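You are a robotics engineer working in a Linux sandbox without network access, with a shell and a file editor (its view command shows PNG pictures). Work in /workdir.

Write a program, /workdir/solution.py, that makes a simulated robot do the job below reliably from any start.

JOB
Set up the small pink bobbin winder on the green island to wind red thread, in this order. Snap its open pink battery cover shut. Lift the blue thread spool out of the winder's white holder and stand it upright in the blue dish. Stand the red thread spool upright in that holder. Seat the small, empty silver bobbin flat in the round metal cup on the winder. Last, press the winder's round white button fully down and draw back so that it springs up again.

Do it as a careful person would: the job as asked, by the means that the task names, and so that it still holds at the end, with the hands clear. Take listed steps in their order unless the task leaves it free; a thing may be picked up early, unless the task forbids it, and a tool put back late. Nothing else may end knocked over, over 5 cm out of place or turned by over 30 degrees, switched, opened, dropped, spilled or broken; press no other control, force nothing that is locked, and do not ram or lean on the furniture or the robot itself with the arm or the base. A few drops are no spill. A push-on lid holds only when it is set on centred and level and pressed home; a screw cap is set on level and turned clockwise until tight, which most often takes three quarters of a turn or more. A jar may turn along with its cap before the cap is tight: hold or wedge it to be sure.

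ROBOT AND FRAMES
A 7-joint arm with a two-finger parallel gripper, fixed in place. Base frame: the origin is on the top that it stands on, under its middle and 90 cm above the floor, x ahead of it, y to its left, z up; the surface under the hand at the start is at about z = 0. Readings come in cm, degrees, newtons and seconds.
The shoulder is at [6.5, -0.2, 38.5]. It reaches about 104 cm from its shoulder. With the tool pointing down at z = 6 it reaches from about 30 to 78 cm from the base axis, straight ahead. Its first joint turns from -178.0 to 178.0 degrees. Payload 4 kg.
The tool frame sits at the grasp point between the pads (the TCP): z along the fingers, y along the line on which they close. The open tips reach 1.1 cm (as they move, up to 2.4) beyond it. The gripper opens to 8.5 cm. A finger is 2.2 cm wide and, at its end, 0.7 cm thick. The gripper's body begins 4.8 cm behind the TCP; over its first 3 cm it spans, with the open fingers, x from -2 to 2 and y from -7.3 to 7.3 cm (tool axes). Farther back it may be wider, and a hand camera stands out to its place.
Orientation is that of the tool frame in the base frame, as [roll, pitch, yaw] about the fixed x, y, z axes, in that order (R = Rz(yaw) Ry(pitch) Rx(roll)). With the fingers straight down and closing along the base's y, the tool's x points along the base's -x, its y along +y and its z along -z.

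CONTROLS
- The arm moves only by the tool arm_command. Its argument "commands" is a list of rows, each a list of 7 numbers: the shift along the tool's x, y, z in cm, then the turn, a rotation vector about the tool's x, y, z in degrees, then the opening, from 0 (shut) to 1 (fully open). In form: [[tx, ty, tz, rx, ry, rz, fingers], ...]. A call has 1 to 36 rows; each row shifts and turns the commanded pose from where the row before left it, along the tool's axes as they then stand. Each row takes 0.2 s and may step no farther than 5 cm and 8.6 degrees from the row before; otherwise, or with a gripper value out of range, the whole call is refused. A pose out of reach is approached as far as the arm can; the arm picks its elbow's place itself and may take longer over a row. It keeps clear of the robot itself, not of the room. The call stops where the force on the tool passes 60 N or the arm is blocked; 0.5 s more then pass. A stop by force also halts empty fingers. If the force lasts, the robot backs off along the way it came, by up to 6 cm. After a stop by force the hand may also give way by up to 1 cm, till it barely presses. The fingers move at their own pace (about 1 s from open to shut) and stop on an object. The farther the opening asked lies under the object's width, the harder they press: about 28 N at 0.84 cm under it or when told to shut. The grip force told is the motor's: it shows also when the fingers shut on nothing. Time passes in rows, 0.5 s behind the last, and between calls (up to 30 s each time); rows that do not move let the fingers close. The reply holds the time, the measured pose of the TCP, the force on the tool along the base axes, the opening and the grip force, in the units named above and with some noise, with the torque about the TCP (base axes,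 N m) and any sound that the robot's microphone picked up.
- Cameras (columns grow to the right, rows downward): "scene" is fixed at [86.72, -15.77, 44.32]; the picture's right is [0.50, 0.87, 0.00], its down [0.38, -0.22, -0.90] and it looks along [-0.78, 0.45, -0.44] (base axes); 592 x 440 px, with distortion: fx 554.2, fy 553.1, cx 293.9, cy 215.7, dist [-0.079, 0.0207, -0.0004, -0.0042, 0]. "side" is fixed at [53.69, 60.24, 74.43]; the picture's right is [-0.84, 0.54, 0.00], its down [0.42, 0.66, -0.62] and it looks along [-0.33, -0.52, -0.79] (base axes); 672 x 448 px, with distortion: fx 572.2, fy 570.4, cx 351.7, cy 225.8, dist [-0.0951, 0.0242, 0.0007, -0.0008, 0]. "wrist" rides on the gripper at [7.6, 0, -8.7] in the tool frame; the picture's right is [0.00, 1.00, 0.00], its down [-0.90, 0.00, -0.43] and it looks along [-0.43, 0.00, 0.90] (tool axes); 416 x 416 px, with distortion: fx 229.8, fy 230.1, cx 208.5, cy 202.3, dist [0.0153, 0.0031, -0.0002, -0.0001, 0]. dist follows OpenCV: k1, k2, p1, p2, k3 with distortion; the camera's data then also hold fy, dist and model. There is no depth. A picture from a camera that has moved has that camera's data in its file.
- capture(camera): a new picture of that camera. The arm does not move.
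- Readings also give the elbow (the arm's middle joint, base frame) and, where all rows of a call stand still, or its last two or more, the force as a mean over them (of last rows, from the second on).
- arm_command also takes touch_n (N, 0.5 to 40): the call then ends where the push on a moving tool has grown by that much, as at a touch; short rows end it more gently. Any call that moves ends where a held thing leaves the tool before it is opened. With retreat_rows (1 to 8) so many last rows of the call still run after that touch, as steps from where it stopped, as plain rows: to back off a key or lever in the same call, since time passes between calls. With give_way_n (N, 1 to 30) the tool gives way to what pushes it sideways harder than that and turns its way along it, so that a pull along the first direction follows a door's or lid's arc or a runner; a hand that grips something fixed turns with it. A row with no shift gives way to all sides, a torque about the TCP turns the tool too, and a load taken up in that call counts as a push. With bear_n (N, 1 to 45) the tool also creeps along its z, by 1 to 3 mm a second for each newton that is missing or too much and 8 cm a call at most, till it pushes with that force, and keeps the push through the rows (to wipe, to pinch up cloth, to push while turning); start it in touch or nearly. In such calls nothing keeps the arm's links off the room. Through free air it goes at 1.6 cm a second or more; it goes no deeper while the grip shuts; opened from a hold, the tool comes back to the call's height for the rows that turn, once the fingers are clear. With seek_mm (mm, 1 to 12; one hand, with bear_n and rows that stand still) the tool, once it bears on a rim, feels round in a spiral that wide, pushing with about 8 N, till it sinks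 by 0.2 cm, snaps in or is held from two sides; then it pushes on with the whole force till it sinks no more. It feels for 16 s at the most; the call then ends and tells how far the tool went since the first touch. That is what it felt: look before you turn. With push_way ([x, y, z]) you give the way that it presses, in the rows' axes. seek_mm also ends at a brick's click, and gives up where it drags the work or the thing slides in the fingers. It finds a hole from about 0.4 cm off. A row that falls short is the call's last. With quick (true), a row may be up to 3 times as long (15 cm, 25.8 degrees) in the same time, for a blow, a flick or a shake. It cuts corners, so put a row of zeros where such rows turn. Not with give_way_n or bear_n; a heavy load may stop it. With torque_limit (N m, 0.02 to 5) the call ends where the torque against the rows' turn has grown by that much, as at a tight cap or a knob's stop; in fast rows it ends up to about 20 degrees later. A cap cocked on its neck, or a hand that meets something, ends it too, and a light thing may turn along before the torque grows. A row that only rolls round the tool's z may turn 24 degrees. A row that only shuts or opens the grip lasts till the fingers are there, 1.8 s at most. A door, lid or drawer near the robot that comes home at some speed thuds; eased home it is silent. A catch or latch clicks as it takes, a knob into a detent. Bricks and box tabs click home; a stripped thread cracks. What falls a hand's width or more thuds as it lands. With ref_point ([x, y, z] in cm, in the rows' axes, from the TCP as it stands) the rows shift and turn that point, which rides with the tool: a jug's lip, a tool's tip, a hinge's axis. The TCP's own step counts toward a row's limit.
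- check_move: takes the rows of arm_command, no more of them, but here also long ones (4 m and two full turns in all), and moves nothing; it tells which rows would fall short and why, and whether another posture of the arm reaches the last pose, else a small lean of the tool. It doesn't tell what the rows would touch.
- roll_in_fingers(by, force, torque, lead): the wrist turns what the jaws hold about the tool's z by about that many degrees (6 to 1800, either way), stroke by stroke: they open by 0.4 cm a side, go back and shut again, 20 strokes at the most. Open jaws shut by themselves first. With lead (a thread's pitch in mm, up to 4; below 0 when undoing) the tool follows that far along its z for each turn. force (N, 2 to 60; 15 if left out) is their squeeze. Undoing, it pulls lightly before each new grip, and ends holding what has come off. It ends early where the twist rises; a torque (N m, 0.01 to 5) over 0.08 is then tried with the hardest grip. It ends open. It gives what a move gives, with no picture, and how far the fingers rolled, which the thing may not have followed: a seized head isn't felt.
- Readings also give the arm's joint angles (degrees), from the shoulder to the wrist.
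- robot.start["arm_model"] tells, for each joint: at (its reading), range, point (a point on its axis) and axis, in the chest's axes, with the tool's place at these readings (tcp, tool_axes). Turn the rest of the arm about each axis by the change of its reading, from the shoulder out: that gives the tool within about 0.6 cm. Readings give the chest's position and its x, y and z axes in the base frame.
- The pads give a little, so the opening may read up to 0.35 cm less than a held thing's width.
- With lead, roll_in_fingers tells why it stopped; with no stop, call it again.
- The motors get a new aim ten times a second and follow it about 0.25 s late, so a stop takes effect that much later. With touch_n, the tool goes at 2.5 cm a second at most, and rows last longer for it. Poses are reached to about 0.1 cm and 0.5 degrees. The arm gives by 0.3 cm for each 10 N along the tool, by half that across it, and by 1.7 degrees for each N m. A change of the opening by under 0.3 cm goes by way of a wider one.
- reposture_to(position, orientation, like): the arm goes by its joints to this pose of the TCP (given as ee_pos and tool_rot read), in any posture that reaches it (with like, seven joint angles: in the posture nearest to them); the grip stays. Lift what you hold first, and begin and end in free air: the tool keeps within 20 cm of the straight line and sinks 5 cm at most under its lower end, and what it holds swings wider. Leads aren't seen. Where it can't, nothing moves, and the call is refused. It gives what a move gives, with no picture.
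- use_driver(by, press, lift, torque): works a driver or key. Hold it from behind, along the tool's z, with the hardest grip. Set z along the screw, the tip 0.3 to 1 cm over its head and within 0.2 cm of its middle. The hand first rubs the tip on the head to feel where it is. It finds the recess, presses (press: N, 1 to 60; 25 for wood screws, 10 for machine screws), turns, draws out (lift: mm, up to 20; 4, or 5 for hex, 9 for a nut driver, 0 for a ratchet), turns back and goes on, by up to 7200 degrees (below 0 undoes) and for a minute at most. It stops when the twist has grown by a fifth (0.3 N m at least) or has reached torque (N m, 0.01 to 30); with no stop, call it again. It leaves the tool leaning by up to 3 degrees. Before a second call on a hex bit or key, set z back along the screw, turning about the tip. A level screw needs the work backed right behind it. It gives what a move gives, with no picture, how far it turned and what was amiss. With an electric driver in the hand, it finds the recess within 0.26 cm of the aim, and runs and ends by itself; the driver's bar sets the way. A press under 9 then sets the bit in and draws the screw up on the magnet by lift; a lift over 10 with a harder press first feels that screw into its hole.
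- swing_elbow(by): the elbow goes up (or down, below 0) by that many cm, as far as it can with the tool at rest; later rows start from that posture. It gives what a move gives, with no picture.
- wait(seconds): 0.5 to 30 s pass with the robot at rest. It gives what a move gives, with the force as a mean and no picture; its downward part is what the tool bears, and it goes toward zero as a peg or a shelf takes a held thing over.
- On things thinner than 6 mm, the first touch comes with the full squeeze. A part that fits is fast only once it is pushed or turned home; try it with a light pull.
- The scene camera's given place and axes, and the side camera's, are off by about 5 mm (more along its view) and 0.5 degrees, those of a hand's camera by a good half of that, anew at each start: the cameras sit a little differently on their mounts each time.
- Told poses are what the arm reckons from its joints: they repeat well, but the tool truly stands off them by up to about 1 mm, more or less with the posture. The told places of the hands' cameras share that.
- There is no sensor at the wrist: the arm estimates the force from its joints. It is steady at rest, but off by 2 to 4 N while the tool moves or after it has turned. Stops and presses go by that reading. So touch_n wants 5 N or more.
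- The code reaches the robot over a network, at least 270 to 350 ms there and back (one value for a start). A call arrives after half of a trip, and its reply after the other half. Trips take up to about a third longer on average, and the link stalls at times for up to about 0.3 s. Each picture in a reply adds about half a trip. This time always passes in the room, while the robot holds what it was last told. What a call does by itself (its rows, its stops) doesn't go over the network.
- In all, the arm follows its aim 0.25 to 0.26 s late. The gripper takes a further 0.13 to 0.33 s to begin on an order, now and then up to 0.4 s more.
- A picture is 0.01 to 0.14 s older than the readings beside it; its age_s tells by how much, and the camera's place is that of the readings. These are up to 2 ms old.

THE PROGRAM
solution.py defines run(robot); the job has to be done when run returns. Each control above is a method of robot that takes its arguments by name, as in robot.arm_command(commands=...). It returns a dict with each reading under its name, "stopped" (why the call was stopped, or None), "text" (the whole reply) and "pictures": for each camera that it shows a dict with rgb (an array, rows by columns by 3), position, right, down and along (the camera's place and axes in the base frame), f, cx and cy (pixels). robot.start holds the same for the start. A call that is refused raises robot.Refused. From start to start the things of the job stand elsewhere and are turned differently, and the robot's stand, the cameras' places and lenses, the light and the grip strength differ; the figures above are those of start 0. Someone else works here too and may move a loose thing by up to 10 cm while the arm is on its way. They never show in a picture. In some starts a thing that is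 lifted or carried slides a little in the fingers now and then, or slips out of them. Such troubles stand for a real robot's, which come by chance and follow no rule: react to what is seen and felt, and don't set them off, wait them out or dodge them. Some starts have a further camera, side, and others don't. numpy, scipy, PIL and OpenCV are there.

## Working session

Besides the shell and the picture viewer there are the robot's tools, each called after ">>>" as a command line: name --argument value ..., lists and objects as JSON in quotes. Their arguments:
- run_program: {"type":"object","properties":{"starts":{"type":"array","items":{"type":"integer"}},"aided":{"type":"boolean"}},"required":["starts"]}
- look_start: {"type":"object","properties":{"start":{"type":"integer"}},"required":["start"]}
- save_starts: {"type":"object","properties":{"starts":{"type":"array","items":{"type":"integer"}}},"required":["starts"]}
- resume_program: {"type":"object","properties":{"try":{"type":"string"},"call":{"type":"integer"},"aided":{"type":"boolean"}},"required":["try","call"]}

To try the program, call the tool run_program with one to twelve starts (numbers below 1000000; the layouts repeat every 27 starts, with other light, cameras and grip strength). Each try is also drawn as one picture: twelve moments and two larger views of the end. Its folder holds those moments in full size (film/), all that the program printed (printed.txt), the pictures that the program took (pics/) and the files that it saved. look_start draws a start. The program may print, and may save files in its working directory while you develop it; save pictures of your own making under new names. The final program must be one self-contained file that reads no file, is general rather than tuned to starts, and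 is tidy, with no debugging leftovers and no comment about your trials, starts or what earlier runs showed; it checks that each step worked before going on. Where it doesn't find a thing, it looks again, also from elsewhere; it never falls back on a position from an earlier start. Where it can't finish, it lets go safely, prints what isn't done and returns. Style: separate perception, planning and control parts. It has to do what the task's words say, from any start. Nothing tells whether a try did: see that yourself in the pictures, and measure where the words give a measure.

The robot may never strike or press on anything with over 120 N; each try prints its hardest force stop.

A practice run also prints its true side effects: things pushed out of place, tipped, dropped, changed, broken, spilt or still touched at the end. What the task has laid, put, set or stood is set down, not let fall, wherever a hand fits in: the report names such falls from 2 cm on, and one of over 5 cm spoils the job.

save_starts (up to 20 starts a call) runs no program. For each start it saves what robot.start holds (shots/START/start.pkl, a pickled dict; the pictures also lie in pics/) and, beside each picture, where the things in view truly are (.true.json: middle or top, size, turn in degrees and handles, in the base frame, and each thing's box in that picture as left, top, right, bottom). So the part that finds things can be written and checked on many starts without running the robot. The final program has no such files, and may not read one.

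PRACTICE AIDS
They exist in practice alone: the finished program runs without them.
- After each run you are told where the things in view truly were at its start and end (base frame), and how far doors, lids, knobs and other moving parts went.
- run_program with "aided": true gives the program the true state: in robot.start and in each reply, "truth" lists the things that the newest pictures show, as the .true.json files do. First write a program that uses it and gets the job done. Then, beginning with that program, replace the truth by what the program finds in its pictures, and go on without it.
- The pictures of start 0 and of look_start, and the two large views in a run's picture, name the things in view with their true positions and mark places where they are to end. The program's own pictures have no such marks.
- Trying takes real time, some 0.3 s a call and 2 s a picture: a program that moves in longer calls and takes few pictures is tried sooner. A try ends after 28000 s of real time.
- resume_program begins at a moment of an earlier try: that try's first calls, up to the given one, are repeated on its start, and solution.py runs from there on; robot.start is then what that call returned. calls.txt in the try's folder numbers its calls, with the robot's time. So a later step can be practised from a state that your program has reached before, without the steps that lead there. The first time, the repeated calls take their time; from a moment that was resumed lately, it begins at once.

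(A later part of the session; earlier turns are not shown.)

View /workdir/dev/b.png

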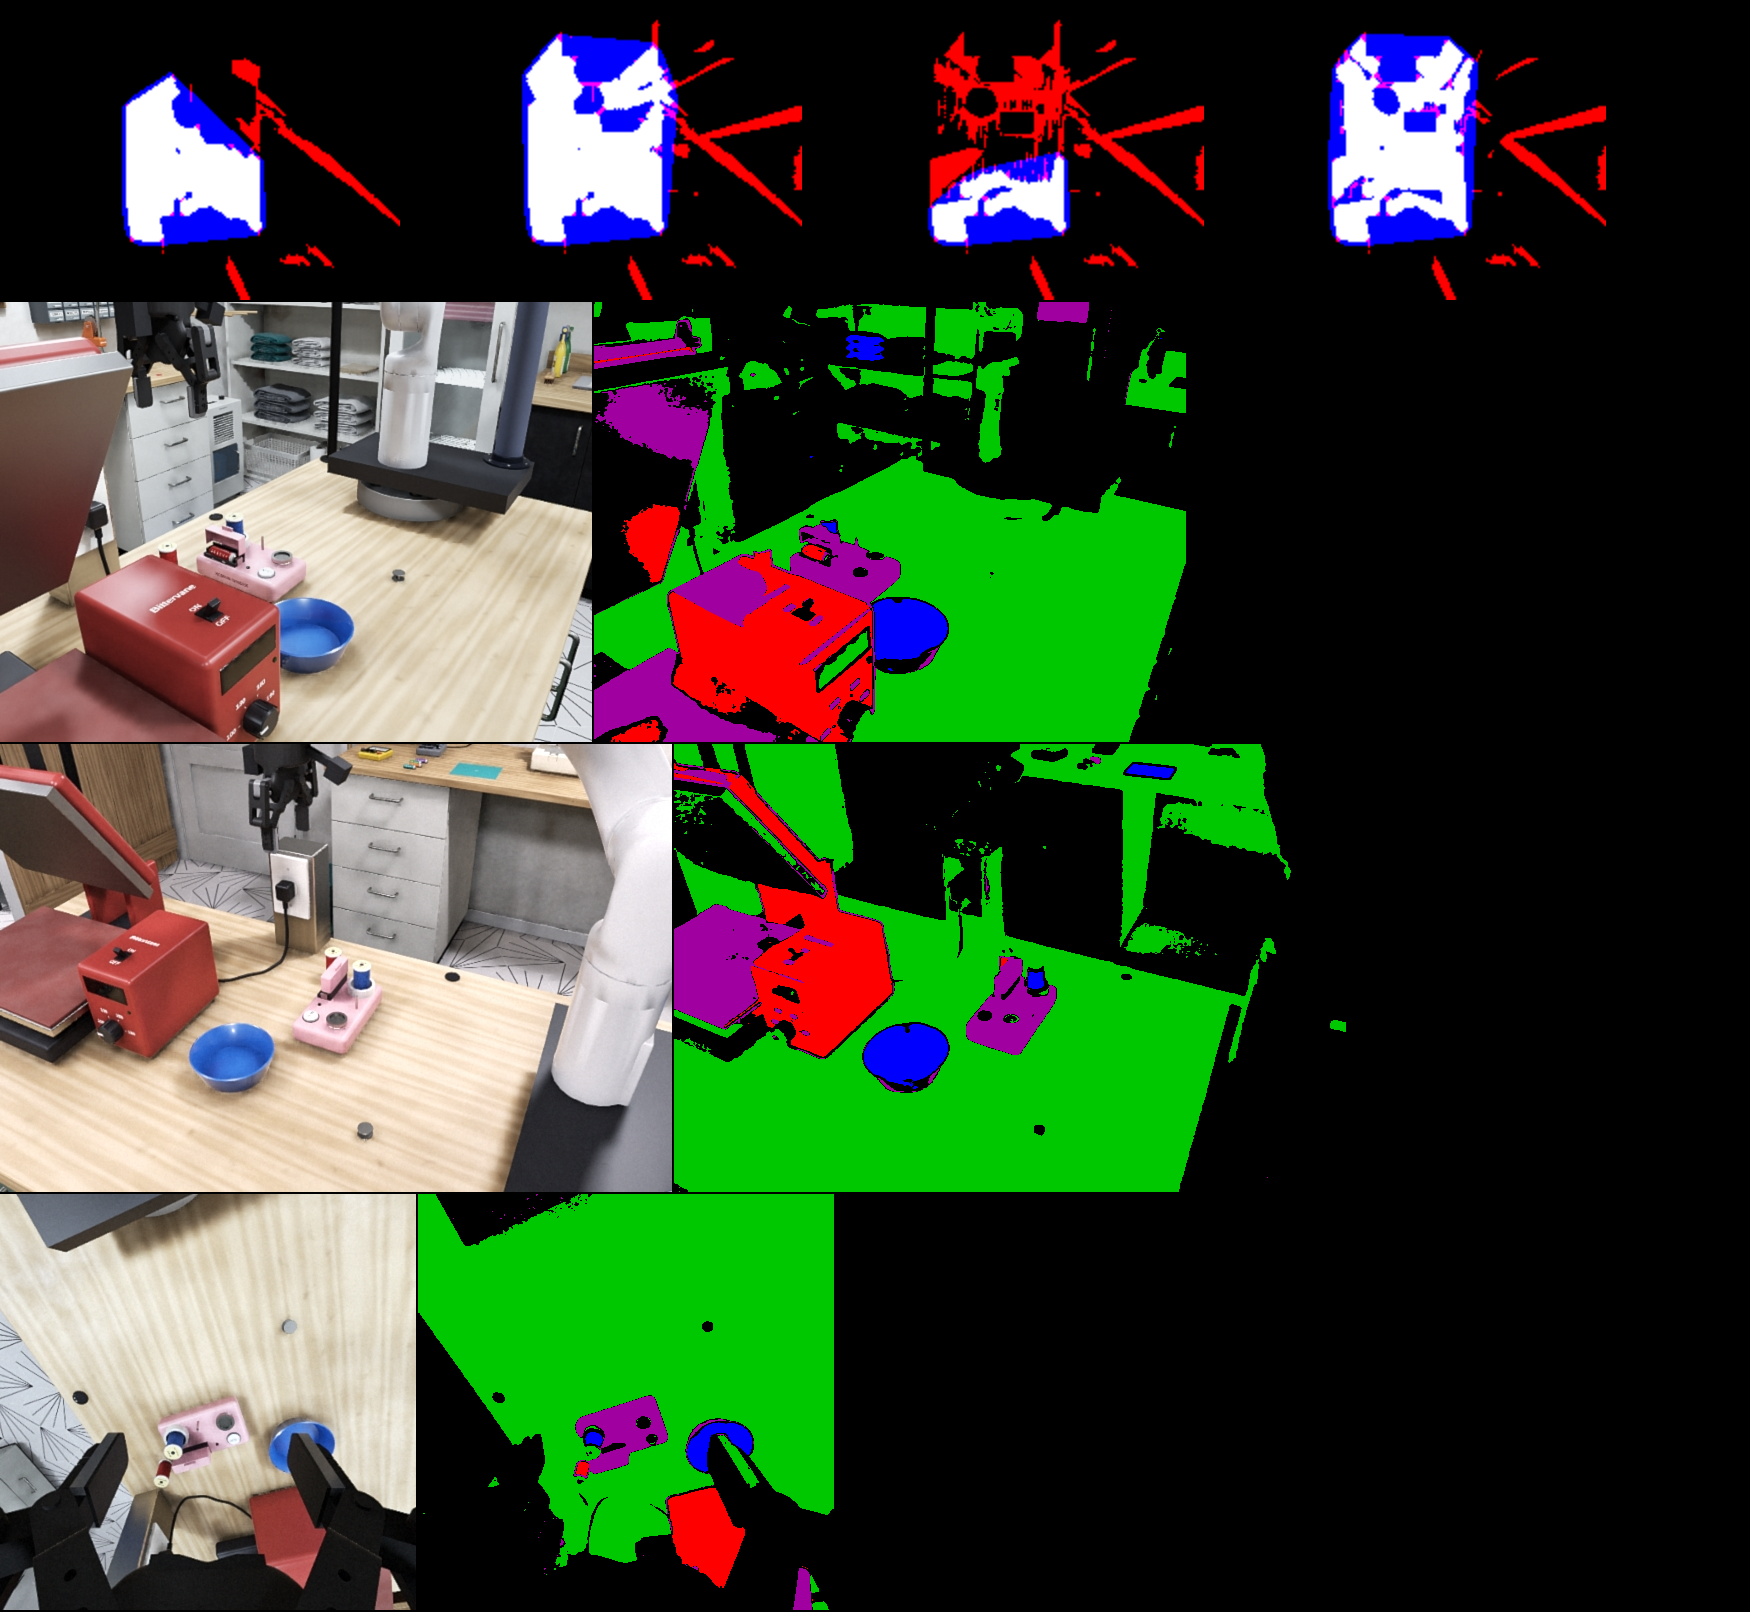

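```bash
cd /workdir && ls && wc -l src/* && cat src/p0_head.py src/p1_shapes.py
```

```text
build.sh
dev
pics
runs
shots
solution.py
src
start0
   49 src/p0_head.py
  101 src/p1_shapes.py
  554 src/p2_perception.py
  334 src/p3_planning.py
  650 src/p4_control.py
 1688 total
"""Sets up the bobbin winder: cover shut, spools changed, bobbin seated, button pressed.

Lengths are in cm and angles in degrees, in the base frame unless said otherwise.
The file has four parts: the shapes of things, perception, planning and control.
"""
import copy
from collections import namedtuple
from functools import cached_property

import cv2
import numpy as np
from scipy import ndimage
from scipy.spatial.transform import Rotation

UP = np.array([0.0, 0.0, 1.0])


def unit(v):
    return v / (np.linalg.norm(v, axis=-1, keepdims=True) + 1e-9)


def wrap(angle):
    return (angle + 180.0) % 360.0 - 180.0


def heading(yaw):
    return np.array([np.cos(np.radians(yaw)), np.sin(np.radians(yaw)), 0.0])


def bearing(v):
    return float(np.degrees(np.arctan2(v[1], v[0])))


def at_height(point, z):
    return np.array([point[0], point[1], z], float)


def apart(a, b):
    """Distance of two points as seen from above."""
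    return float(np.hypot(a[0] - b[0], a[1] - b[1]))


def spokes(axis, count):
    """Evenly spread directions square to an axis."""
    first = unit(np.cross(axis, [0.6, 0.48, 0.64]))
    angles = np.linspace(0, 2 * np.pi, count, endpoint=False)[:, None]
    return np.cos(angles) * first + np.sin(angles) * np.cross(axis, first)


# ======================================================================== shapes

# Colour contrasts: weights on red, green and blue. ANY stands for a change of any kind.
LIGHT = np.array([1.0, 1.0, 1.0]) / 3
PINK = np.array([1.0, -2.0, 1.0]) / 1.5
RED = np.array([1.0, -0.5, -0.5])
BLUE = np.array([-0.5, -0.5, 1.0])
YELLOW = -BLUE
ANY = np.zeros(3)

# A loose round part. The pads pinch it so far up from its middle, and the tips reach past that
# point by bite. Turned up by topple degrees from lying, it comes to stand on its end.
Part = namedtuple('Part', 'name radius height thread pinch bite topple')
BLUE_SPOOL = Part('blue spool', 1.43, 5.0, 'blue', 1.0, 1.15, 90.0)
RED_SPOOL = BLUE_SPOOL._replace(name='red spool', thread='red')
BOBBIN = Part('bobbin', 1.02, 1.2, None, 0.3, 0.35, 65.0)

# Where a part is: its middle and the way its axis points.
Pose = namedtuple('Pose', 'centre axis')

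DISH_RADIUS, DISH_HEIGHT, DISH_FLOOR = 5.85, 3.6, 0.4
SHOULDER = np.array([6.5, 0.0, 38.5])
FULL_OPENING = 8.5


def standing(part, foot):
    return Pose(foot + UP * part.height / 2, UP)


def foot_of(part, pose):
    return pose.centre - pose.axis * part.height / 2


def body_of(part, pose, margin=0.0):
    """The corners of a convex body round a part."""
    rim = (part.radius + margin) * spokes(pose.axis, 16)
    return np.vstack([pose.centre + side * (part.height / 2 + margin) * pose.axis + rim for side in (-1, 1)])


def from_frame(frame, pose):
    position, rotation = frame
    return Pose(position + rotation.apply(pose.centre), rotation.apply(pose.axis))


def into_frame(frame, pose):
    position, rotation = frame
    return Pose(rotation.inv().apply(pose.centre - position), rotation.inv().apply(pose.axis))


def tilt_of(pose):
    return float(np.degrees(np.arccos(np.clip(abs(pose.axis[2]), 0, 1))))


class Winder:
    """The winder's layout: u runs across it toward the cover, v along it toward the cup."""
    HALF_U, HALF_V, TOP, ROUNDING = 4.5, 7.5, 3.6, 0.7
    HOLDER_RIM, CUP_RIM = 5.1, 4.6
    HOLDER_PLAY, CUP_PLAY = 0.22, 0.13
    HINGE_U, COVER_V, COVER_TOP = 1.4, -3.0, 5.4

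    def __init__(self, x, y, yaw):
        self.pose = np.array([x, y, yaw], float)
        self.yaw = float(yaw)
        self.centre = np.array([x, y, 0.0])
        self.frame = self.centre, Rotation.from_euler('z', yaw, degrees=True)
        self.u, self.v = heading(yaw), heading(yaw + 90)
        self.holder = self.at(-1.8, -4.5, self.TOP)
        self.cup = self.at(-1.8, 4.5, 4.1)
        self.button = self.at(2.4, 4.8, 4.1)
        self.lamp = self.at(2.6, 1.6, 3.65)

    def at(self, u, v, z):
        return self.centre + u * self.u + v * self.v + z * UP

    def covers(self, points, margin=0.0):
        d = np.asarray(points) - self.centre
        return (abs(d @ self.u) < self.HALF_U + margin) & (abs(d @ self.v) < self.HALF_V + margin)


def tip_reach(opening):
    """How far the finger tips stand out beyond the TCP; the fingers swing on links."""
    return float(np.sqrt(5.715 ** 2 - (opening / 2 - 0.6) ** 2) - 3.293)


def corners(xs, ys, zs):
    return np.array([[x, y, z] for x in xs for y in ys for z in zs], float)


def finger_hulls(opening):
    """Convex pieces of the fingers as the wrist camera sees them, in the tool frame."""
    tip, y = tip_reach(opening), opening / 2
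    one = [corners((-0.85, 0.85), (y, y + 0.75), (tip, tip - 3.9)),
           np.vstack([corners((-0.7, 0.7), (y + 0.5, y + 1.4), (tip - 0.5,)),
                      corners((-0.9, 0.9), (y + 0.5, y + 1.9), (tip - 3.9,))]),
           np.vstack([corners((-1.3, 1.3), (y + 0.05, y + 2.0), (tip - 4.2,)),
                      corners((-1.5, 1.5), (0.7 * y, y / 2 + 4.0), (-7.5,))]),
           np.vstack([corners((-1.1, 1.1), (y + 1.8, y + 3.8), (tip - 4.5,)),
                      corners((-1.1, 1.1), (2.0, y / 2 + 6.8), (-8.0,))])]
    return one + [hull * (1, -1, 1) for hull in one] + [corners((-3.0, 2.0), (-3, 3), (-6.2, -8.0))]
```

```bash
cd /workdir && cat src/p2_perception.py
```

```text
# ==================================================================== perception

class View:
    """A picture with its camera, its colour classes and the pixels that the fingers hide."""

    def __init__(self, picture, tool=None, opening=None):
        self.rgb = np.asarray(picture['rgb'], np.float32)
        self.told = (np.array(picture['position'], float),
                     np.array([picture['right'], picture['down'], picture['along']], float))
        self.position, self.axes = self.told
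        self.matrix = np.array([[picture['f'], 0, picture['cx']],
                                [0, picture.get('fy', picture['f']), picture['cy']], [0, 0, 1.0]])
        self.distortion = np.array(picture.get('dist', np.zeros(5)), float)
        self.tool, self.opening = tool, opening
        self.hand = np.zeros(self.rgb.shape[:2], np.uint8)
        self.colours = colour_classes(self.rgb)

    @cached_property
    def oddness(self):
        """How far each pixel differs from the ground around it, from 0 to 1; shadows count little."""
        ground = cv2.medianBlur(self.rgb.astype(np.uint8), 61)
        ratio = np.log((cv2.GaussianBlur(self.rgb, (0, 0), 0.8) + 20) / (ground + np.float32(20)))
        light = ratio.mean(axis=2)
        tint = np.linalg.norm(ratio - light[..., None], axis=2)
        return np.clip(np.hypot(light / np.where(light > 0, 0.25, 0.6), tint / 0.1) - 0.35, 0, 1).astype(np.float32)

    def remounted(self, mount):
        """The same view with the camera shifted and turned along its own axes."""
        view = copy.copy(self)
        position, axes = self.told
        view.position = position + mount[:3] @ axes
        view.axes = Rotation.from_rotvec(mount[3:], degrees=True).as_matrix() @ axes
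        return view

    def mask_fingers(self):
        position, rotation = self.tool
        self.hand = self.shape(*[position + rotation.apply(h) for h in finger_hulls(self.opening)])
        return self

    def project(self, points):
        q = (np.asarray(points, float) - self.position) @ self.axes.T
        depth = np.maximum(q[..., 2], 0.3)
        x, y = np.clip(q[..., 0] / depth, -9, 9), np.clip(q[..., 1] / depth, -9, 9)
        k1, k2, p1, p2, k3 = self.distortion
        r2 = np.minimum(x * x + y * y, 2.0)
        gain = 1 + r2 * (k1 + r2 * (k2 + r2 * k3))
        bent = np.stack([x * gain + 2 * p1 * x * y + p2 * (r2 + 2 * x * x),
                         y * gain + 2 * p2 * x * y + p1 * (r2 + 2 * y * y)], -1)
        return bent * np.diag(self.matrix)[:2] + self.matrix[:2, 2]

    def on_plane(self, pixel, z):
        """Where a pixel's ray meets the height z; very far off for a ray that doesn't."""
        flat = cv2.undistortPoints(np.array(pixel, float).reshape(1, 1, 2), self.matrix, self.distortion)
        ray = np.append(flat[0, 0], 1.0) @ self.axes
        return self.position + ray * (z - self.position[2]) / min(ray[2], -1e-3)

    def scale(self, point):
        """Pixels for each cm at a point."""
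        return self.matrix[0, 0] / max((point - self.position) @ self.axes[2], 1.0)

    def shape(self, *hulls):
        """The pixels that these convex bodies cover."""
        mask = np.zeros(self.rgb.shape[:2], np.uint8)
        for hull in hulls:
            cv2.fillConvexPoly(mask, cv2.convexHull(np.round(self.project(hull)).astype(np.int32)), 1)
        return mask

    def shows(self, points):
        """Which points are in the picture and clear of the fingers."""
        return sample(self.hand, self.project(np.atleast_2d(points))[None], 1)[0] == 0

    def share(self, colour, points):
        """The share of the visible ones among these points that have this colour."""
        seen = self.shows(points)
        return float(sample(self.colours[colour], self.project(points)[None])[0][seen].sum() / max(seen.sum(), 1))


def sample(image, pixels, outside=0):
    """The image's values at a table of pixel places."""
    return cv2.remap(image, pixels.astype(np.float32), None, cv2.INTER_LINEAR, borderValue=outside)


def colour_classes(rgb):
    """Masks of wood, pink, red, blue and glare. The wooden top, warmer than the floor, is the reference."""
    r, g, b = np.moveaxis(cv2.GaussianBlur(rgb, (0, 0), 0.8), -1, 0)
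    total = r + g + b + 12.0
    pinkness, warmth = (r + b - 2 * g) / total, (r - b) / total
    likely = (total > 330) & (abs(pinkness + 0.025) < 0.04) & (warmth > 0.035) & (warmth < 0.22)
    usual = (-0.026, 0.1, 560.0)
    if likely.sum() > 2000:
        likely &= warmth > np.percentile(warmth[likely], 85) - 0.055
        usual = [np.median(channel[likely]) for channel in (pinkness, warmth, total)]
    pinkness, warmth, light = pinkness - usual[0], warmth - usual[1], total / usual[2]
    masks = dict(
        wood=(abs(pinkness) < 0.03) & (warmth > -0.055) & (warmth < 0.13) & (light > 0.25),
        pink=(pinkness > 0.042) & (pinkness < 0.22) & (warmth > -0.11) & (warmth < 0.14) & (light > 0.4),
        red=(pinkness > 0.22) & (warmth > 0.14),
        blue=(warmth < -0.22) & (b > 25),
        glare=(r > 248) & (g > 240))
    return {name: mask.astype(np.uint8) for name, mask in masks.items()}


def blobs(view, mask, z, least, most):
    """Patches of a mask within the arm's reach: their middles at height z and areas in cm^2."""
    _, _, stats, middles = cv2.connectedComponentsWithStats(mask & (1 - view.hand))
    found = []
    for pixels, middle in zip(stats[1:, cv2.CC_STAT_AREA], middles[1:]):
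        if pixels >= 6:
            point = view.on_plane(middle, z)
            area = pixels / view.scale(point) ** 2
            if least < area < most and within_reach(point):
                found.append((point, area))
    return sorted(found, key=lambda blob: -blob[1])


def within_reach(point):
    return 17 < apart(point, (0, 0)) < 88 and point[0] > -35


# ---- Outlines: points on a thing's edges, each with the contrast that falls off outward.

Outline = namedtuple('Outline', 'points tangents outward contrast visible')


def joined(*outlines):
    return Outline(*[np.concatenate(field) for field in zip(*outlines)])


def circle(view, centre, axis, radius, contrast, half=None, count=32):
    """A circle, or its half that is 'near' to the camera or 'far' from it."""
    outward = spokes(axis, count)
    points = centre + radius * outward
    facing = np.sum(outward * unit(view.position - points), axis=1)
    visible = {None: np.ones(count, bool), 'near': facing > 0.03, 'far': facing < 0}[half]
    across = outward - axis if half == 'near' else outward
    return Outline(points, np.cross(axis, outward), across, np.tile(contrast, (count, 1)), visible)


def flank(view, start, end, radius, side, contrast, count):
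    """The silhouette line of a rod on one of its sides."""
    along = unit(end - start)
    toward = np.cross(np.cross(along, view.position - start), along)
    across = unit(np.cross(along, toward))
    sine = min(radius / np.linalg.norm(toward), 1.0)
    outward = sine * unit(toward) + np.sqrt(1 - sine ** 2) * across * np.sign(across @ side)
    points = np.linspace(start, end, count) + radius * outward
    return Outline(points, *[np.tile(v, (count, 1)) for v in (along, outward, contrast)], np.ones(count, bool))


def without_hidden(view, outline, posts):
    """Drops the points behind upright cylinders, each given as foot, radius and height."""
    rays = view.position - outline.points
    visible = outline.visible.copy()
    for foot, radius, height in posts:
        offset = foot - outline.points
        enter, leave = np.maximum(offset[:, 2] / rays[:, 2], 0), (offset[:, 2] + height) / rays[:, 2]
        nearest = np.sum(offset[:, :2] * rays[:, :2], axis=1) / (np.sum(rays[:, :2] ** 2, axis=1) + 1e-9)
        nearest = np.clip(nearest, enter, np.maximum(enter, leave))
        gap = np.linalg.norm((offset - nearest[:, None] * rays)[:, :2], axis=1)
        visible &= (leave <= enter) | (gap > radius)
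    return outline._replace(visible=visible)


def winder_outline(view, winder, posts=()):
    sides = []
    for normal, along, depth, length in ((winder.u, winder.v, winder.HALF_U, winder.HALF_V),
                                         (winder.v, winder.u, winder.HALF_V, winder.HALF_U)):
        for outward in (normal, -normal):
            wall_seen = (view.position - winder.centre) @ outward > depth
            radius, z = (0.1, 0.1) if wall_seen else (winder.ROUNDING, winder.TOP - winder.ROUNDING)
            middle, half = winder.centre + (depth - radius) * outward + z * UP, (length - 1) * along
            sides.append(flank(view, middle - half, middle + half, radius, outward, PINK, int(3 * length)))
    rim = at_height(winder.holder, winder.HOLDER_RIM)
    low = joined(*sides,
                 circle(view, rim, UP, 2.14, -PINK, 'far', 48),
                 circle(view, rim, UP, 1.7, -LIGHT, 'far', 48),
                 circle(view, winder.holder, UP, 2.14, -PINK, 'near', 48),
                 circle(view, at_height(winder.cup, winder.CUP_RIM), UP, 1.6, -PINK, count=48),
                 circle(view, at_height(winder.button, winder.TOP), UP, 1.29, -LIGHT, 'near'),
                 circle(view, at_height(winder.button, 3.9), UP, 1.29, -LIGHT, 'far'),
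                 circle(view, winder.lamp, UP, 0.25, -LIGHT, count=10))
    cover = [(winder.at(2.7, winder.COVER_V + v, winder.TOP), 1.5, 1.8) for v in (-1.9, 0, 1.9)]
    low = without_hidden(view, low, cover + [(at_height(winder.button, 3.9), 1.15, 0.15)])
    return without_hidden(view, joined(low, circle(view, winder.button, UP, 1.05, LIGHT, 'far')), posts)


def dish_outline(view, centre, posts):
    return without_hidden(view, circle(view, at_height(centre, DISH_HEIGHT), UP, DISH_RADIUS, BLUE, count=72), posts)


def axis_toward(view, pose):
    return pose.axis if pose.axis @ (view.position - pose.centre) >= 0 else -pose.axis


def part_outline(view, part, pose):
    axis = axis_toward(view, pose)
    top, foot = pose.centre + axis * part.height / 2, pose.centre - axis * part.height / 2
    if part.thread is None:
        return joined(circle(view, top, axis, part.radius, ANY, count=40),
                      circle(view, foot + 0.2 * axis, axis, part.radius - 0.02, ANY, 'near', 20))
    thread = RED if part.thread == 'red' else BLUE
    facing = axis @ unit(view.position - top)
    paper = top + 0.1 * axis
    label = joined(circle(view, paper, axis, 0.3, -LIGHT, count=20), circle(view, paper, axis, 1.285, YELLOW, 'near'))
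    side = np.cross(axis, view.position - pose.centre)
    flanks = joined(*[flank(view, foot + 0.5 * axis, top - 0.6 * axis, 1.29, s * side, thread, 12) for s in (-1, 1)])
    clear_of_flange = ((top - flanks.points) @ axis) * np.sqrt(1 - facing ** 2) > 0.9 * facing
    return joined(label._replace(visible=label.visible & (facing > 0.3)),
                  flanks._replace(visible=clear_of_flange),
                  circle(view, top - 0.24 * axis, axis, 1.43, LIGHT, 'near'),
                  circle(view, foot + 0.5 * axis, axis, 1.29, -LIGHT, 'near'))


def post_of(part, pose):
    """An upright cylinder that stands for a part where it hides other things."""
    return foot_of(part, pose), part.radius + 0.2, part.height


# ---- Matching outlines to pictures.

def image_normals(view, outline):
    pixels = view.project(outline.points)
    tangents = unit(view.project(outline.points + 0.02 * outline.tangents) - pixels)
    normals = tangents[:, ::-1] * (1, -1)
    outward = view.project(outline.points + 0.02 * outline.outward) - pixels
    return pixels, normals * np.sign(np.sum(normals * outward, axis=1, keepdims=True))


def edge_strength(step, contrast):
    """The size of colour steps (points by places by colours) in each point's contrast."""
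    return np.where(contrast.any(axis=1)[:, None], np.einsum('npc,nc->np', step, contrast),
                    np.linalg.norm(step, axis=2) / 1.7)


def nearest_edges(view, outline, reach):
    """Searches across the outline: the edges' places, normals and weights, and what is in sight."""
    pixels, normals = image_normals(view, outline)
    offsets = np.arange(-reach - 1.5, reach + 1.6, 0.5)
    lines = pixels[:, None] + offsets[:, None] * normals[:, None]
    along = (normals[:, ::-1] * (1, -1))[:, None]
    profile = sum(sample(view.rgb, lines + k * along) for k in (-1, 0, 1)) / 3
    strength = edge_strength(profile[:, :-4] - profile[:, 4:], outline.contrast)
    before, middle, after, offsets = strength[:, :-2], strength[:, 1:-1], strength[:, 2:], offsets[3:-3]
    peaks = middle * ((middle >= before) & (middle > after) & (middle > 8))
    best = np.arange(len(pixels)), np.argmax(peaks * np.exp(-0.5 * (offsets / reach) ** 2), axis=1)
    bend = np.minimum(before[best] - 2 * middle[best] + after[best], -1e-6)
    near_fingers = sample(view.hand, pixels[:, None] + np.array([[-2.0], [0.0], [2.0]]) * normals[:, None], 1)
    in_sight = outline.visible & ~near_fingers.any(axis=1)
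    weights = np.minimum(peaks[best] / 25, 1) * in_sight
    shift = np.where(weights > 0, offsets[best[1]] + 0.25 * (before[best] - after[best]) / bend, 0)
    return pixels + shift[:, None] * normals, normals, weights, in_sight


def fit(model, prior, spread, reaches=(4, 3, 2, 2), tolerance=1.0):
    """Robustly fits the values of model(values) -> [(view, outline), ...] to the pictures' edges.

    Gives the values and their support: the share of the outline that lies on an edge.
    """
    prior, stiffness = np.array(prior, float), np.array(spread, float) ** -2
    values = prior.copy()
    for reach in reaches:
        matches = [nearest_edges(view, outline, reach) for view, outline in model(values)]
        edges, normals, weights, in_sight = [np.concatenate(field) for field in zip(*matches)]

        def misses(at):
            pixels = np.concatenate([view.project(outline.points) for view, outline in model(at)])
            return np.sum(normals * (pixels - edges), axis=1)

        now = misses(values)
        slopes = np.stack([(misses(values + 1e-3 * e) - now) / 1e-3 for e in np.eye(len(values))], axis=1)
        slopes[np.abs(slopes).max(axis=1) > 300] = 0
        change = np.zeros(len(values))
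        for width in reach / np.array([2.0, 3.0, 4.0, 4.0, 4.0]):
            miss = now + slopes @ change
            trust = weights / (1 + (miss / width) ** 2) ** 2
            change -= np.linalg.solve((slopes.T * trust) @ slopes + np.diag(stiffness),
                                      slopes.T @ (trust * miss) + stiffness * (values + change - prior))
        values = values + change
    on_edge = (weights > 0) & (np.abs(now + slopes @ change) < tolerance)
    return values, float(on_edge.sum() / max(in_sight.sum(), 20))


def scan(view, outline, anchor, span):
    """Slides an outline over the picture by up to span cm: the best score and the anchor's place."""
    pixels, normals = [field[outline.visible] for field in image_normals(view, outline)]
    if len(pixels) < 8:
        return 0.0, anchor
    reach = span * view.scale(anchor)
    steps = np.linspace(-reach, reach, min(2 * int(reach / 1.2) + 1, 61))
    shifts = np.stack(np.meshgrid(steps, steps), -1).reshape(1, -1, 2)
    gap = max(1.3, 0.8 * reach / 30) * normals[:, None]
    places = pixels[:, None] + shifts
    step = sample(view.rgb, places - gap) - sample(view.rgb, places + gap)
    in_sight = (sample(view.hand, places - gap, 1) | sample(view.hand, places + gap, 1)) == 0
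    votes = np.clip(edge_strength(step, outline.contrast[outline.visible]) / 25, -0.5, 1) * in_sight
    scores = votes.sum(axis=0) / np.maximum(in_sight.sum(axis=0), 0.7 * len(pixels))
    best = int(np.argmax(scores))
    return float(scores[best]), view.on_plane(view.project(anchor) + shifts[0, best], anchor[2])


# ---- What a picture shows of a thing: a score from 0 to 1, a place, and the thing as fitted.

Sighting = namedtuple('Sighting', 'score place thing')


def best_first(sightings):
    return sorted(sightings, key=lambda sighting: -sighting.score)


def wood_around(view, place, radius):
    return view.share('wood', at_height(place, 0) + radius * spokes(UP, 24))


# ---- The winder.

def winder_sightings(view):
    mask = cv2.morphologyEx(view.colours['pink'], cv2.MORPH_OPEN, np.ones((3, 3), np.uint8))
    found = []
    for hint, _ in blobs(view, mask, 2.8, 12, 220)[:4]:
        trials = []
        for yaw in range(0, 360, 6):
            score, place = scan(view, winder_outline(view, Winder(*hint[:2], yaw)), at_height(hint, Winder.TOP), 4.0)
            trials.append((score, *place[:2], yaw))
        fits = [refit_winder(view, Winder(*trial[1:]), loose=True) for trial in sorted(trials)[-4:]]
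        winder, support = max(fits, key=lambda result: result[1])
        top = np.array([winder.at(u, v, Winder.TOP) for u in range(-4, 5) for v in range(-7, 8)])
        score = support * min(view.share('pink', top) / 0.45, 1) * min(wood_around(view, winder.centre, 13) / 0.4, 1)
        found.append(Sighting(score, winder.centre, winder))
    return best_first(found)


def refit_winder(view, winder, posts=(), loose=False):
    spread, reaches = ((2, 2, 6), (6, 4, 3, 2, 2)) if loose else ((0.3, 0.3, 0.3), (4, 2, 2))
    pose, support = fit(lambda x: [(view, winder_outline(view, Winder(*x), posts))], winder.pose, spread, reaches)
    return Winder(*pose), support


def calibrate(views, winder):
    """The wrist camera's true seat on its mount, from views of the winder from several sides."""
    def model(x):
        guess, seated = Winder(*x[:3]), [view.remounted(x[3:]) for view in views]
        spool = post_of(BLUE_SPOOL, standing(BLUE_SPOOL, guess.holder))
        return [(view, winder_outline(view, guess, [spool])) for view in seated]

    values, support = fit(model, [*winder.pose, 0, 0, 0, 0, 0, 0], (3, 3, 5, 0.4, 0.4, 0.6, 0.4, 0.4, 0.4),
                          (14, 10, 7, 5, 3, 2, 2))
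    return Winder(*values[:3]), values[3:], support


def cover_looks_shut(view, winder):
    """Seen from the side that it shuts toward, the cover hides the dark battery bay."""
    bay = np.array([winder.at(u, winder.COVER_V + v, winder.COVER_TOP)
                    for u in np.linspace(2.0, 3.6, 5) for v in np.linspace(-2.4, 2.4, 9)])
    return view.share('pink', bay) > 0.9


def lamp_is_lit(view, winder):
    around = winder.lamp + 0.6 * spokes(UP, 8)
    light = sample(view.rgb, view.project(np.vstack([winder.lamp, around]))[None])[0] @ LIGHT
    return light[0] > 0.7 * np.median(light[1:])


# ---- The dish.

def dish_body(centre):
    rim = at_height(centre, DISH_HEIGHT) + (DISH_RADIUS + 0.4) * spokes(UP, 24)
    return np.vstack([rim, at_height(centre, 0) + (DISH_RADIUS - 1.0) * spokes(UP, 24)])


def dish_sightings(view, posts=()):
    found = []
    for hint, _ in blobs(view, view.colours['blue'], 2.5, 12, 170)[:3]:
        place = at_height(hint, DISH_HEIGHT)
        for span in (5.0, 1.5):
            _, place = scan(view, dish_outline(view, place, posts), place, span)
        xy, support = fit(lambda x: [(view, dish_outline(view, x, posts))], place[:2], (2, 2), (6, 5, 4), 3.0)
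        wall = without_hidden(view, circle(view, at_height(xy, DISH_HEIGHT), UP, DISH_RADIUS - 0.7, ANY), posts)
        wall = wall.points[wall.visible]
        score = support * view.share('blue', wall) * min(view.shows(wall).sum() / 14, 1)
        score *= min(wood_around(view, xy, DISH_RADIUS + 2) / 0.3, 1)
        found.append(Sighting(score, at_height(xy, DISH_FLOOR), at_height(xy, DISH_FLOOR)))
    return best_first(found)


# ---- Spools and bobbin.

def fit_part(views, part, pose, spread, reaches=(4, 3, 2, 2), posts=()):
    """Refines a pose; spread tells how unsure its place (level and upward) and its tilt are."""
    turns = spokes(pose.axis, 4)[:2]

    def posed(x):
        return Pose(pose.centre + x[:3], Rotation.from_rotvec(x[3:] @ turns, degrees=True).apply(pose.axis))

    def model(x):
        return [(view, without_hidden(view, part_outline(view, part, posed(x)), posts)) for view in views]

    level, upward, tilt = spread
    values, support = fit(model, np.zeros(5), (level, level, upward, tilt, tilt), reaches)
    return posed(values), support


def fit_held(view, part, held):
    """A held part's pose in the tool frame. It can slide down and swivel between the pads."""
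    ways = np.array([[1.0, 0, 0], [0, 1.0, 0], view.tool[1].inv().apply(-UP)])

    def posed(x):
        return Pose(held.centre + x[:3] @ ways, Rotation.from_euler('y', x[3], degrees=True).apply(held.axis))

    def model(x):
        return [(view, part_outline(view, part, from_frame(view.tool, posed(x))))]

    values, support = fit(model, np.zeros(4), (0.1, 0.05, 0.02, 1.0), (2, 2))
    if values[0] > 0.07:    # A slide down looks much the same as a shift toward the camera.
        values, support = fit(model, (0, 0, 1.3 * values[0], 0), (0.02, 0.05, 0.3, 1.0), (2, 2))
    if support < 0.55:
        trials = [fit(model, (0, 0, sunk, swivel), (0.05, 0.05, 0.3, 6.0), (5, 3, 2, 2))
                  for sunk in np.arange(-0.25, 0.45 * part.height, 0.25) for swivel in (0, -10, 10)]
        slid = max(trials, key=lambda trial: trial[1])
        if slid[1] > support + 0.15:
            values, support = slid
    return posed(values), support


def spot_hints(view, ground, z):
    """Places where a spot of about the bobbin's size stands out from a ground of given colours."""
    odd = view.oddness * (1 - view.hand)
    ground = np.max([view.colours[name] for name in ground], axis=0).astype(np.float32)
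    found = []
    for size in (7, 11, 15, 21, 29):
        wide = (2 * size + 5, 2 * size + 5)
        spot = (cv2.blur(odd, (size, size)) - 1.3 * cv2.blur(odd, wide)) * (cv2.blur(ground, wide) > 0.55)
        for row, column in np.argwhere((spot > 0.1) & (spot == ndimage.maximum_filter(spot, size))):
            point = view.on_plane((column, row), z)
            if within_reach(point) and 1.1 < size / view.scale(point) < 2.3:
                found.append((spot[row, column], point))
    hints = []
    for _, point in sorted(found, key=lambda spot: -spot[0]):
        if all(apart(point, other) > 1.5 for other in hints):
            hints.append(point)
    return hints[:8]


def flat_disc_support(view, place):
    """How well a flat disc, wider than the bobbin, explains the spot at a place."""
    def rim(xy):
        return circle(view, at_height(xy, 0.3), UP, 1.4, ANY, count=40)

    _, place = scan(view, rim(place), at_height(place, 0.3), 1.8)
    xy, support = fit(lambda x: [(view, rim(x))], place[:2], (0.5, 0.5), (2, 2))
    inner = sample(view.oddness, view.project(at_height(xy, 0.3) + 1.15 * spokes(UP, 24))[None])
    return support * float(np.mean(inner > 0.3))


def looks_right(view, part, pose):
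    """How well the colours in and around a pose suit the part, from 0 to 1."""
    def mean(values, mask):
        return float(values[mask > 0].sum() / max(mask.sum(), 1))

    body = view.shape(body_of(part, pose)) & ~view.hand
    around = view.shape(body_of(part, pose, 0.6)) & ~view.shape(body_of(part, pose, 0.2)) & ~view.hand
    if part.thread is None:
        inside, outside = mean(view.oddness, body), mean(view.oddness, around)
        return float(np.clip((inside - outside) / 0.55, 0, 1)) * (1 - outside)
    axis = axis_toward(view, pose)
    flange = view.shape(body_of(part._replace(height=0.3), Pose(pose.centre + (part.height / 2 - 0.15) * axis, axis)))
    thread = view.shape(body_of(part._replace(radius=1.2, height=part.height - 1.0), pose)) & ~flange & ~view.hand
    depth = cv2.distanceTransform(thread, cv2.DIST_L2, 3)
    core = (depth > min(2.0, 0.6 * depth.max())).astype(np.uint8)
    colour, red = view.colours[part.thread], view.colours['red']
    return min(mean(colour, core) / 0.6, 1.0) * (1 - mean(colour, flange) ** 2) * (1 - mean(red, around))


def follow_part(view, part, pose, span=1.8, by_colour=True):
    """A sighting of a part that is turned as in pose, at its height and within span of its place."""
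    _, centre = scan(view, part_outline(view, part, pose), pose.centre, span)
    pose, support = fit_part([view], part, pose._replace(centre=centre), (0.5, 0.01, 0.1), (2, 2))
    score = support * looks_right(view, part, pose) if by_colour else support
    if part.thread is None and score > 0.2 and pose.centre[2] < 1.1:
        flat = flat_disc_support(view, view.on_plane(view.project(pose.centre), 0.3))
        score *= 1 - np.clip((flat - 0.5) / 0.25, 0, 0.9)
    return Sighting(float(score), pose.centre, pose)


def sight_part(view, part, hint, floor, may_lie, span=1.8):
    """The best sighting near a hint of a part that stands on a floor, or maybe lies on it."""
    def resting(height, axis):
        return Pose(view.on_plane(view.project(hint), floor + height), axis)

    poses = [resting(part.height / 2, UP)]
    if may_lie:
        poses.append(max((resting(part.radius, heading(yaw)) for yaw in range(0, 180, 10)),
                         key=lambda pose: scan(view, part_outline(view, part, pose), pose.centre, span)[0]))
    return best_first([follow_part(view, part, pose, span) for pose in poses])[0]


def part_sightings(view, part, winder, dish, fallen):
    """Sightings of a part upright on the table or, if it has fallen, anywhere and anyhow."""
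    if part.thread is None:
        hints = spot_hints(view, ('wood', 'pink', 'blue') if fallen else ('wood',), 0.8)
    else:
        colour = view.colours[part.thread]
        if dish is not None and part.thread == 'blue':
            colour = colour & ~view.shape(dish_body(dish))
        hints = [point for point, _ in blobs(view, colour, 2.2, 0.3, 16)[:5]]
    found = []
    for hint in hints:
        on_top = view.on_plane(view.project(hint), Winder.TOP + part.radius)
        if winder.covers(on_top):
            if fallen and (part.thread or min(apart(on_top, p) for p in (winder.button, winder.holder)) > 1.6):
                found.append(sight_part(view, part, hint, Winder.TOP, True))
        elif dish is not None and apart(hint, dish) < DISH_RADIUS:
            if fallen:
                found.append(sight_part(view, part, hint, DISH_FLOOR, True))
        elif wood_around(view, hint, 3.0) > 0.3:
            found.append(sight_part(view, part, hint, 0.0, fallen))
    if fallen and dish is not None and part.thread == 'blue' and view.shows(dish).all():
        found.append(sight_part(view, part, dish + 2 * UP, DISH_FLOOR, True, 4.0))
    return best_first(found)


def crossing(origins, points):
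    """The point nearest to the rays from origins through points, and how far it is off them."""
    squares = [np.eye(3) - np.outer(ray, ray) for ray in unit(np.array(points) - origins)]
    point = np.linalg.solve(np.sum(squares, axis=0) + 1e-6 * np.eye(3), sum(s @ o for s, o in zip(squares, origins)))
    return point, max(np.linalg.norm(s @ (point - o)) for s, o in zip(squares, origins))


def locate_part(views, part, place, span):
    """A part's pose, however it leans or lies, from views from different sides; and its support."""
    axes = [UP] + [np.cos(np.radians(tilt)) * UP + np.sin(np.radians(tilt)) * heading(yaw)
                   for tilt, step, end in ((22, 45, 360), (45, 30, 360), (68, 24, 360), (90, 12, 180))
                   for yaw in range(0, end, step)]
    trials = []
    for axis in axes:
        scores, points = zip(*[scan(view, part_outline(view, part, Pose(place, axis)), place, span) for view in views])
        centre, off = crossing([view.position for view in views], points)
        trials.append((np.mean(scores) - 0.4 * off - max(0.4 - centre[2], 0), Pose(centre, axis)))
    trials.sort(key=lambda trial: -trial[0])
    fits = [fit_part(views, part, pose, (0.5, 0.5, 12.0), (3, 2, 2)) for _, pose in trials[:5]]
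    pose, support = max(fits, key=lambda result: result[1])
    return pose._replace(axis=pose.axis if pose.axis[2] >= 0 else -pose.axis), support


def is_seated(views, part, seat, play):
    """Whether a part stands straight and all the way down in a seat. Of the bobbin in its metal cup,
    only the near edge of the top stands out, against the dark gap under it."""
    def outline(view, xy):
        if part.thread:
            return part_outline(view, part, standing(part, at_height(xy, seat[2])))
        return circle(view, at_height(xy, seat[2] + part.height), UP, part.radius, LIGHT, 'near', 48)

    xy, support = fit(lambda x: [(view, outline(view, x)) for view in views], seat[:2], (play, play), (3, 2, 2))
    print('seat', part.name, round(support, 2), (xy - seat[:2]).round(2))
    return support > 0.58 and apart(xy, seat) < play + 0.15
```

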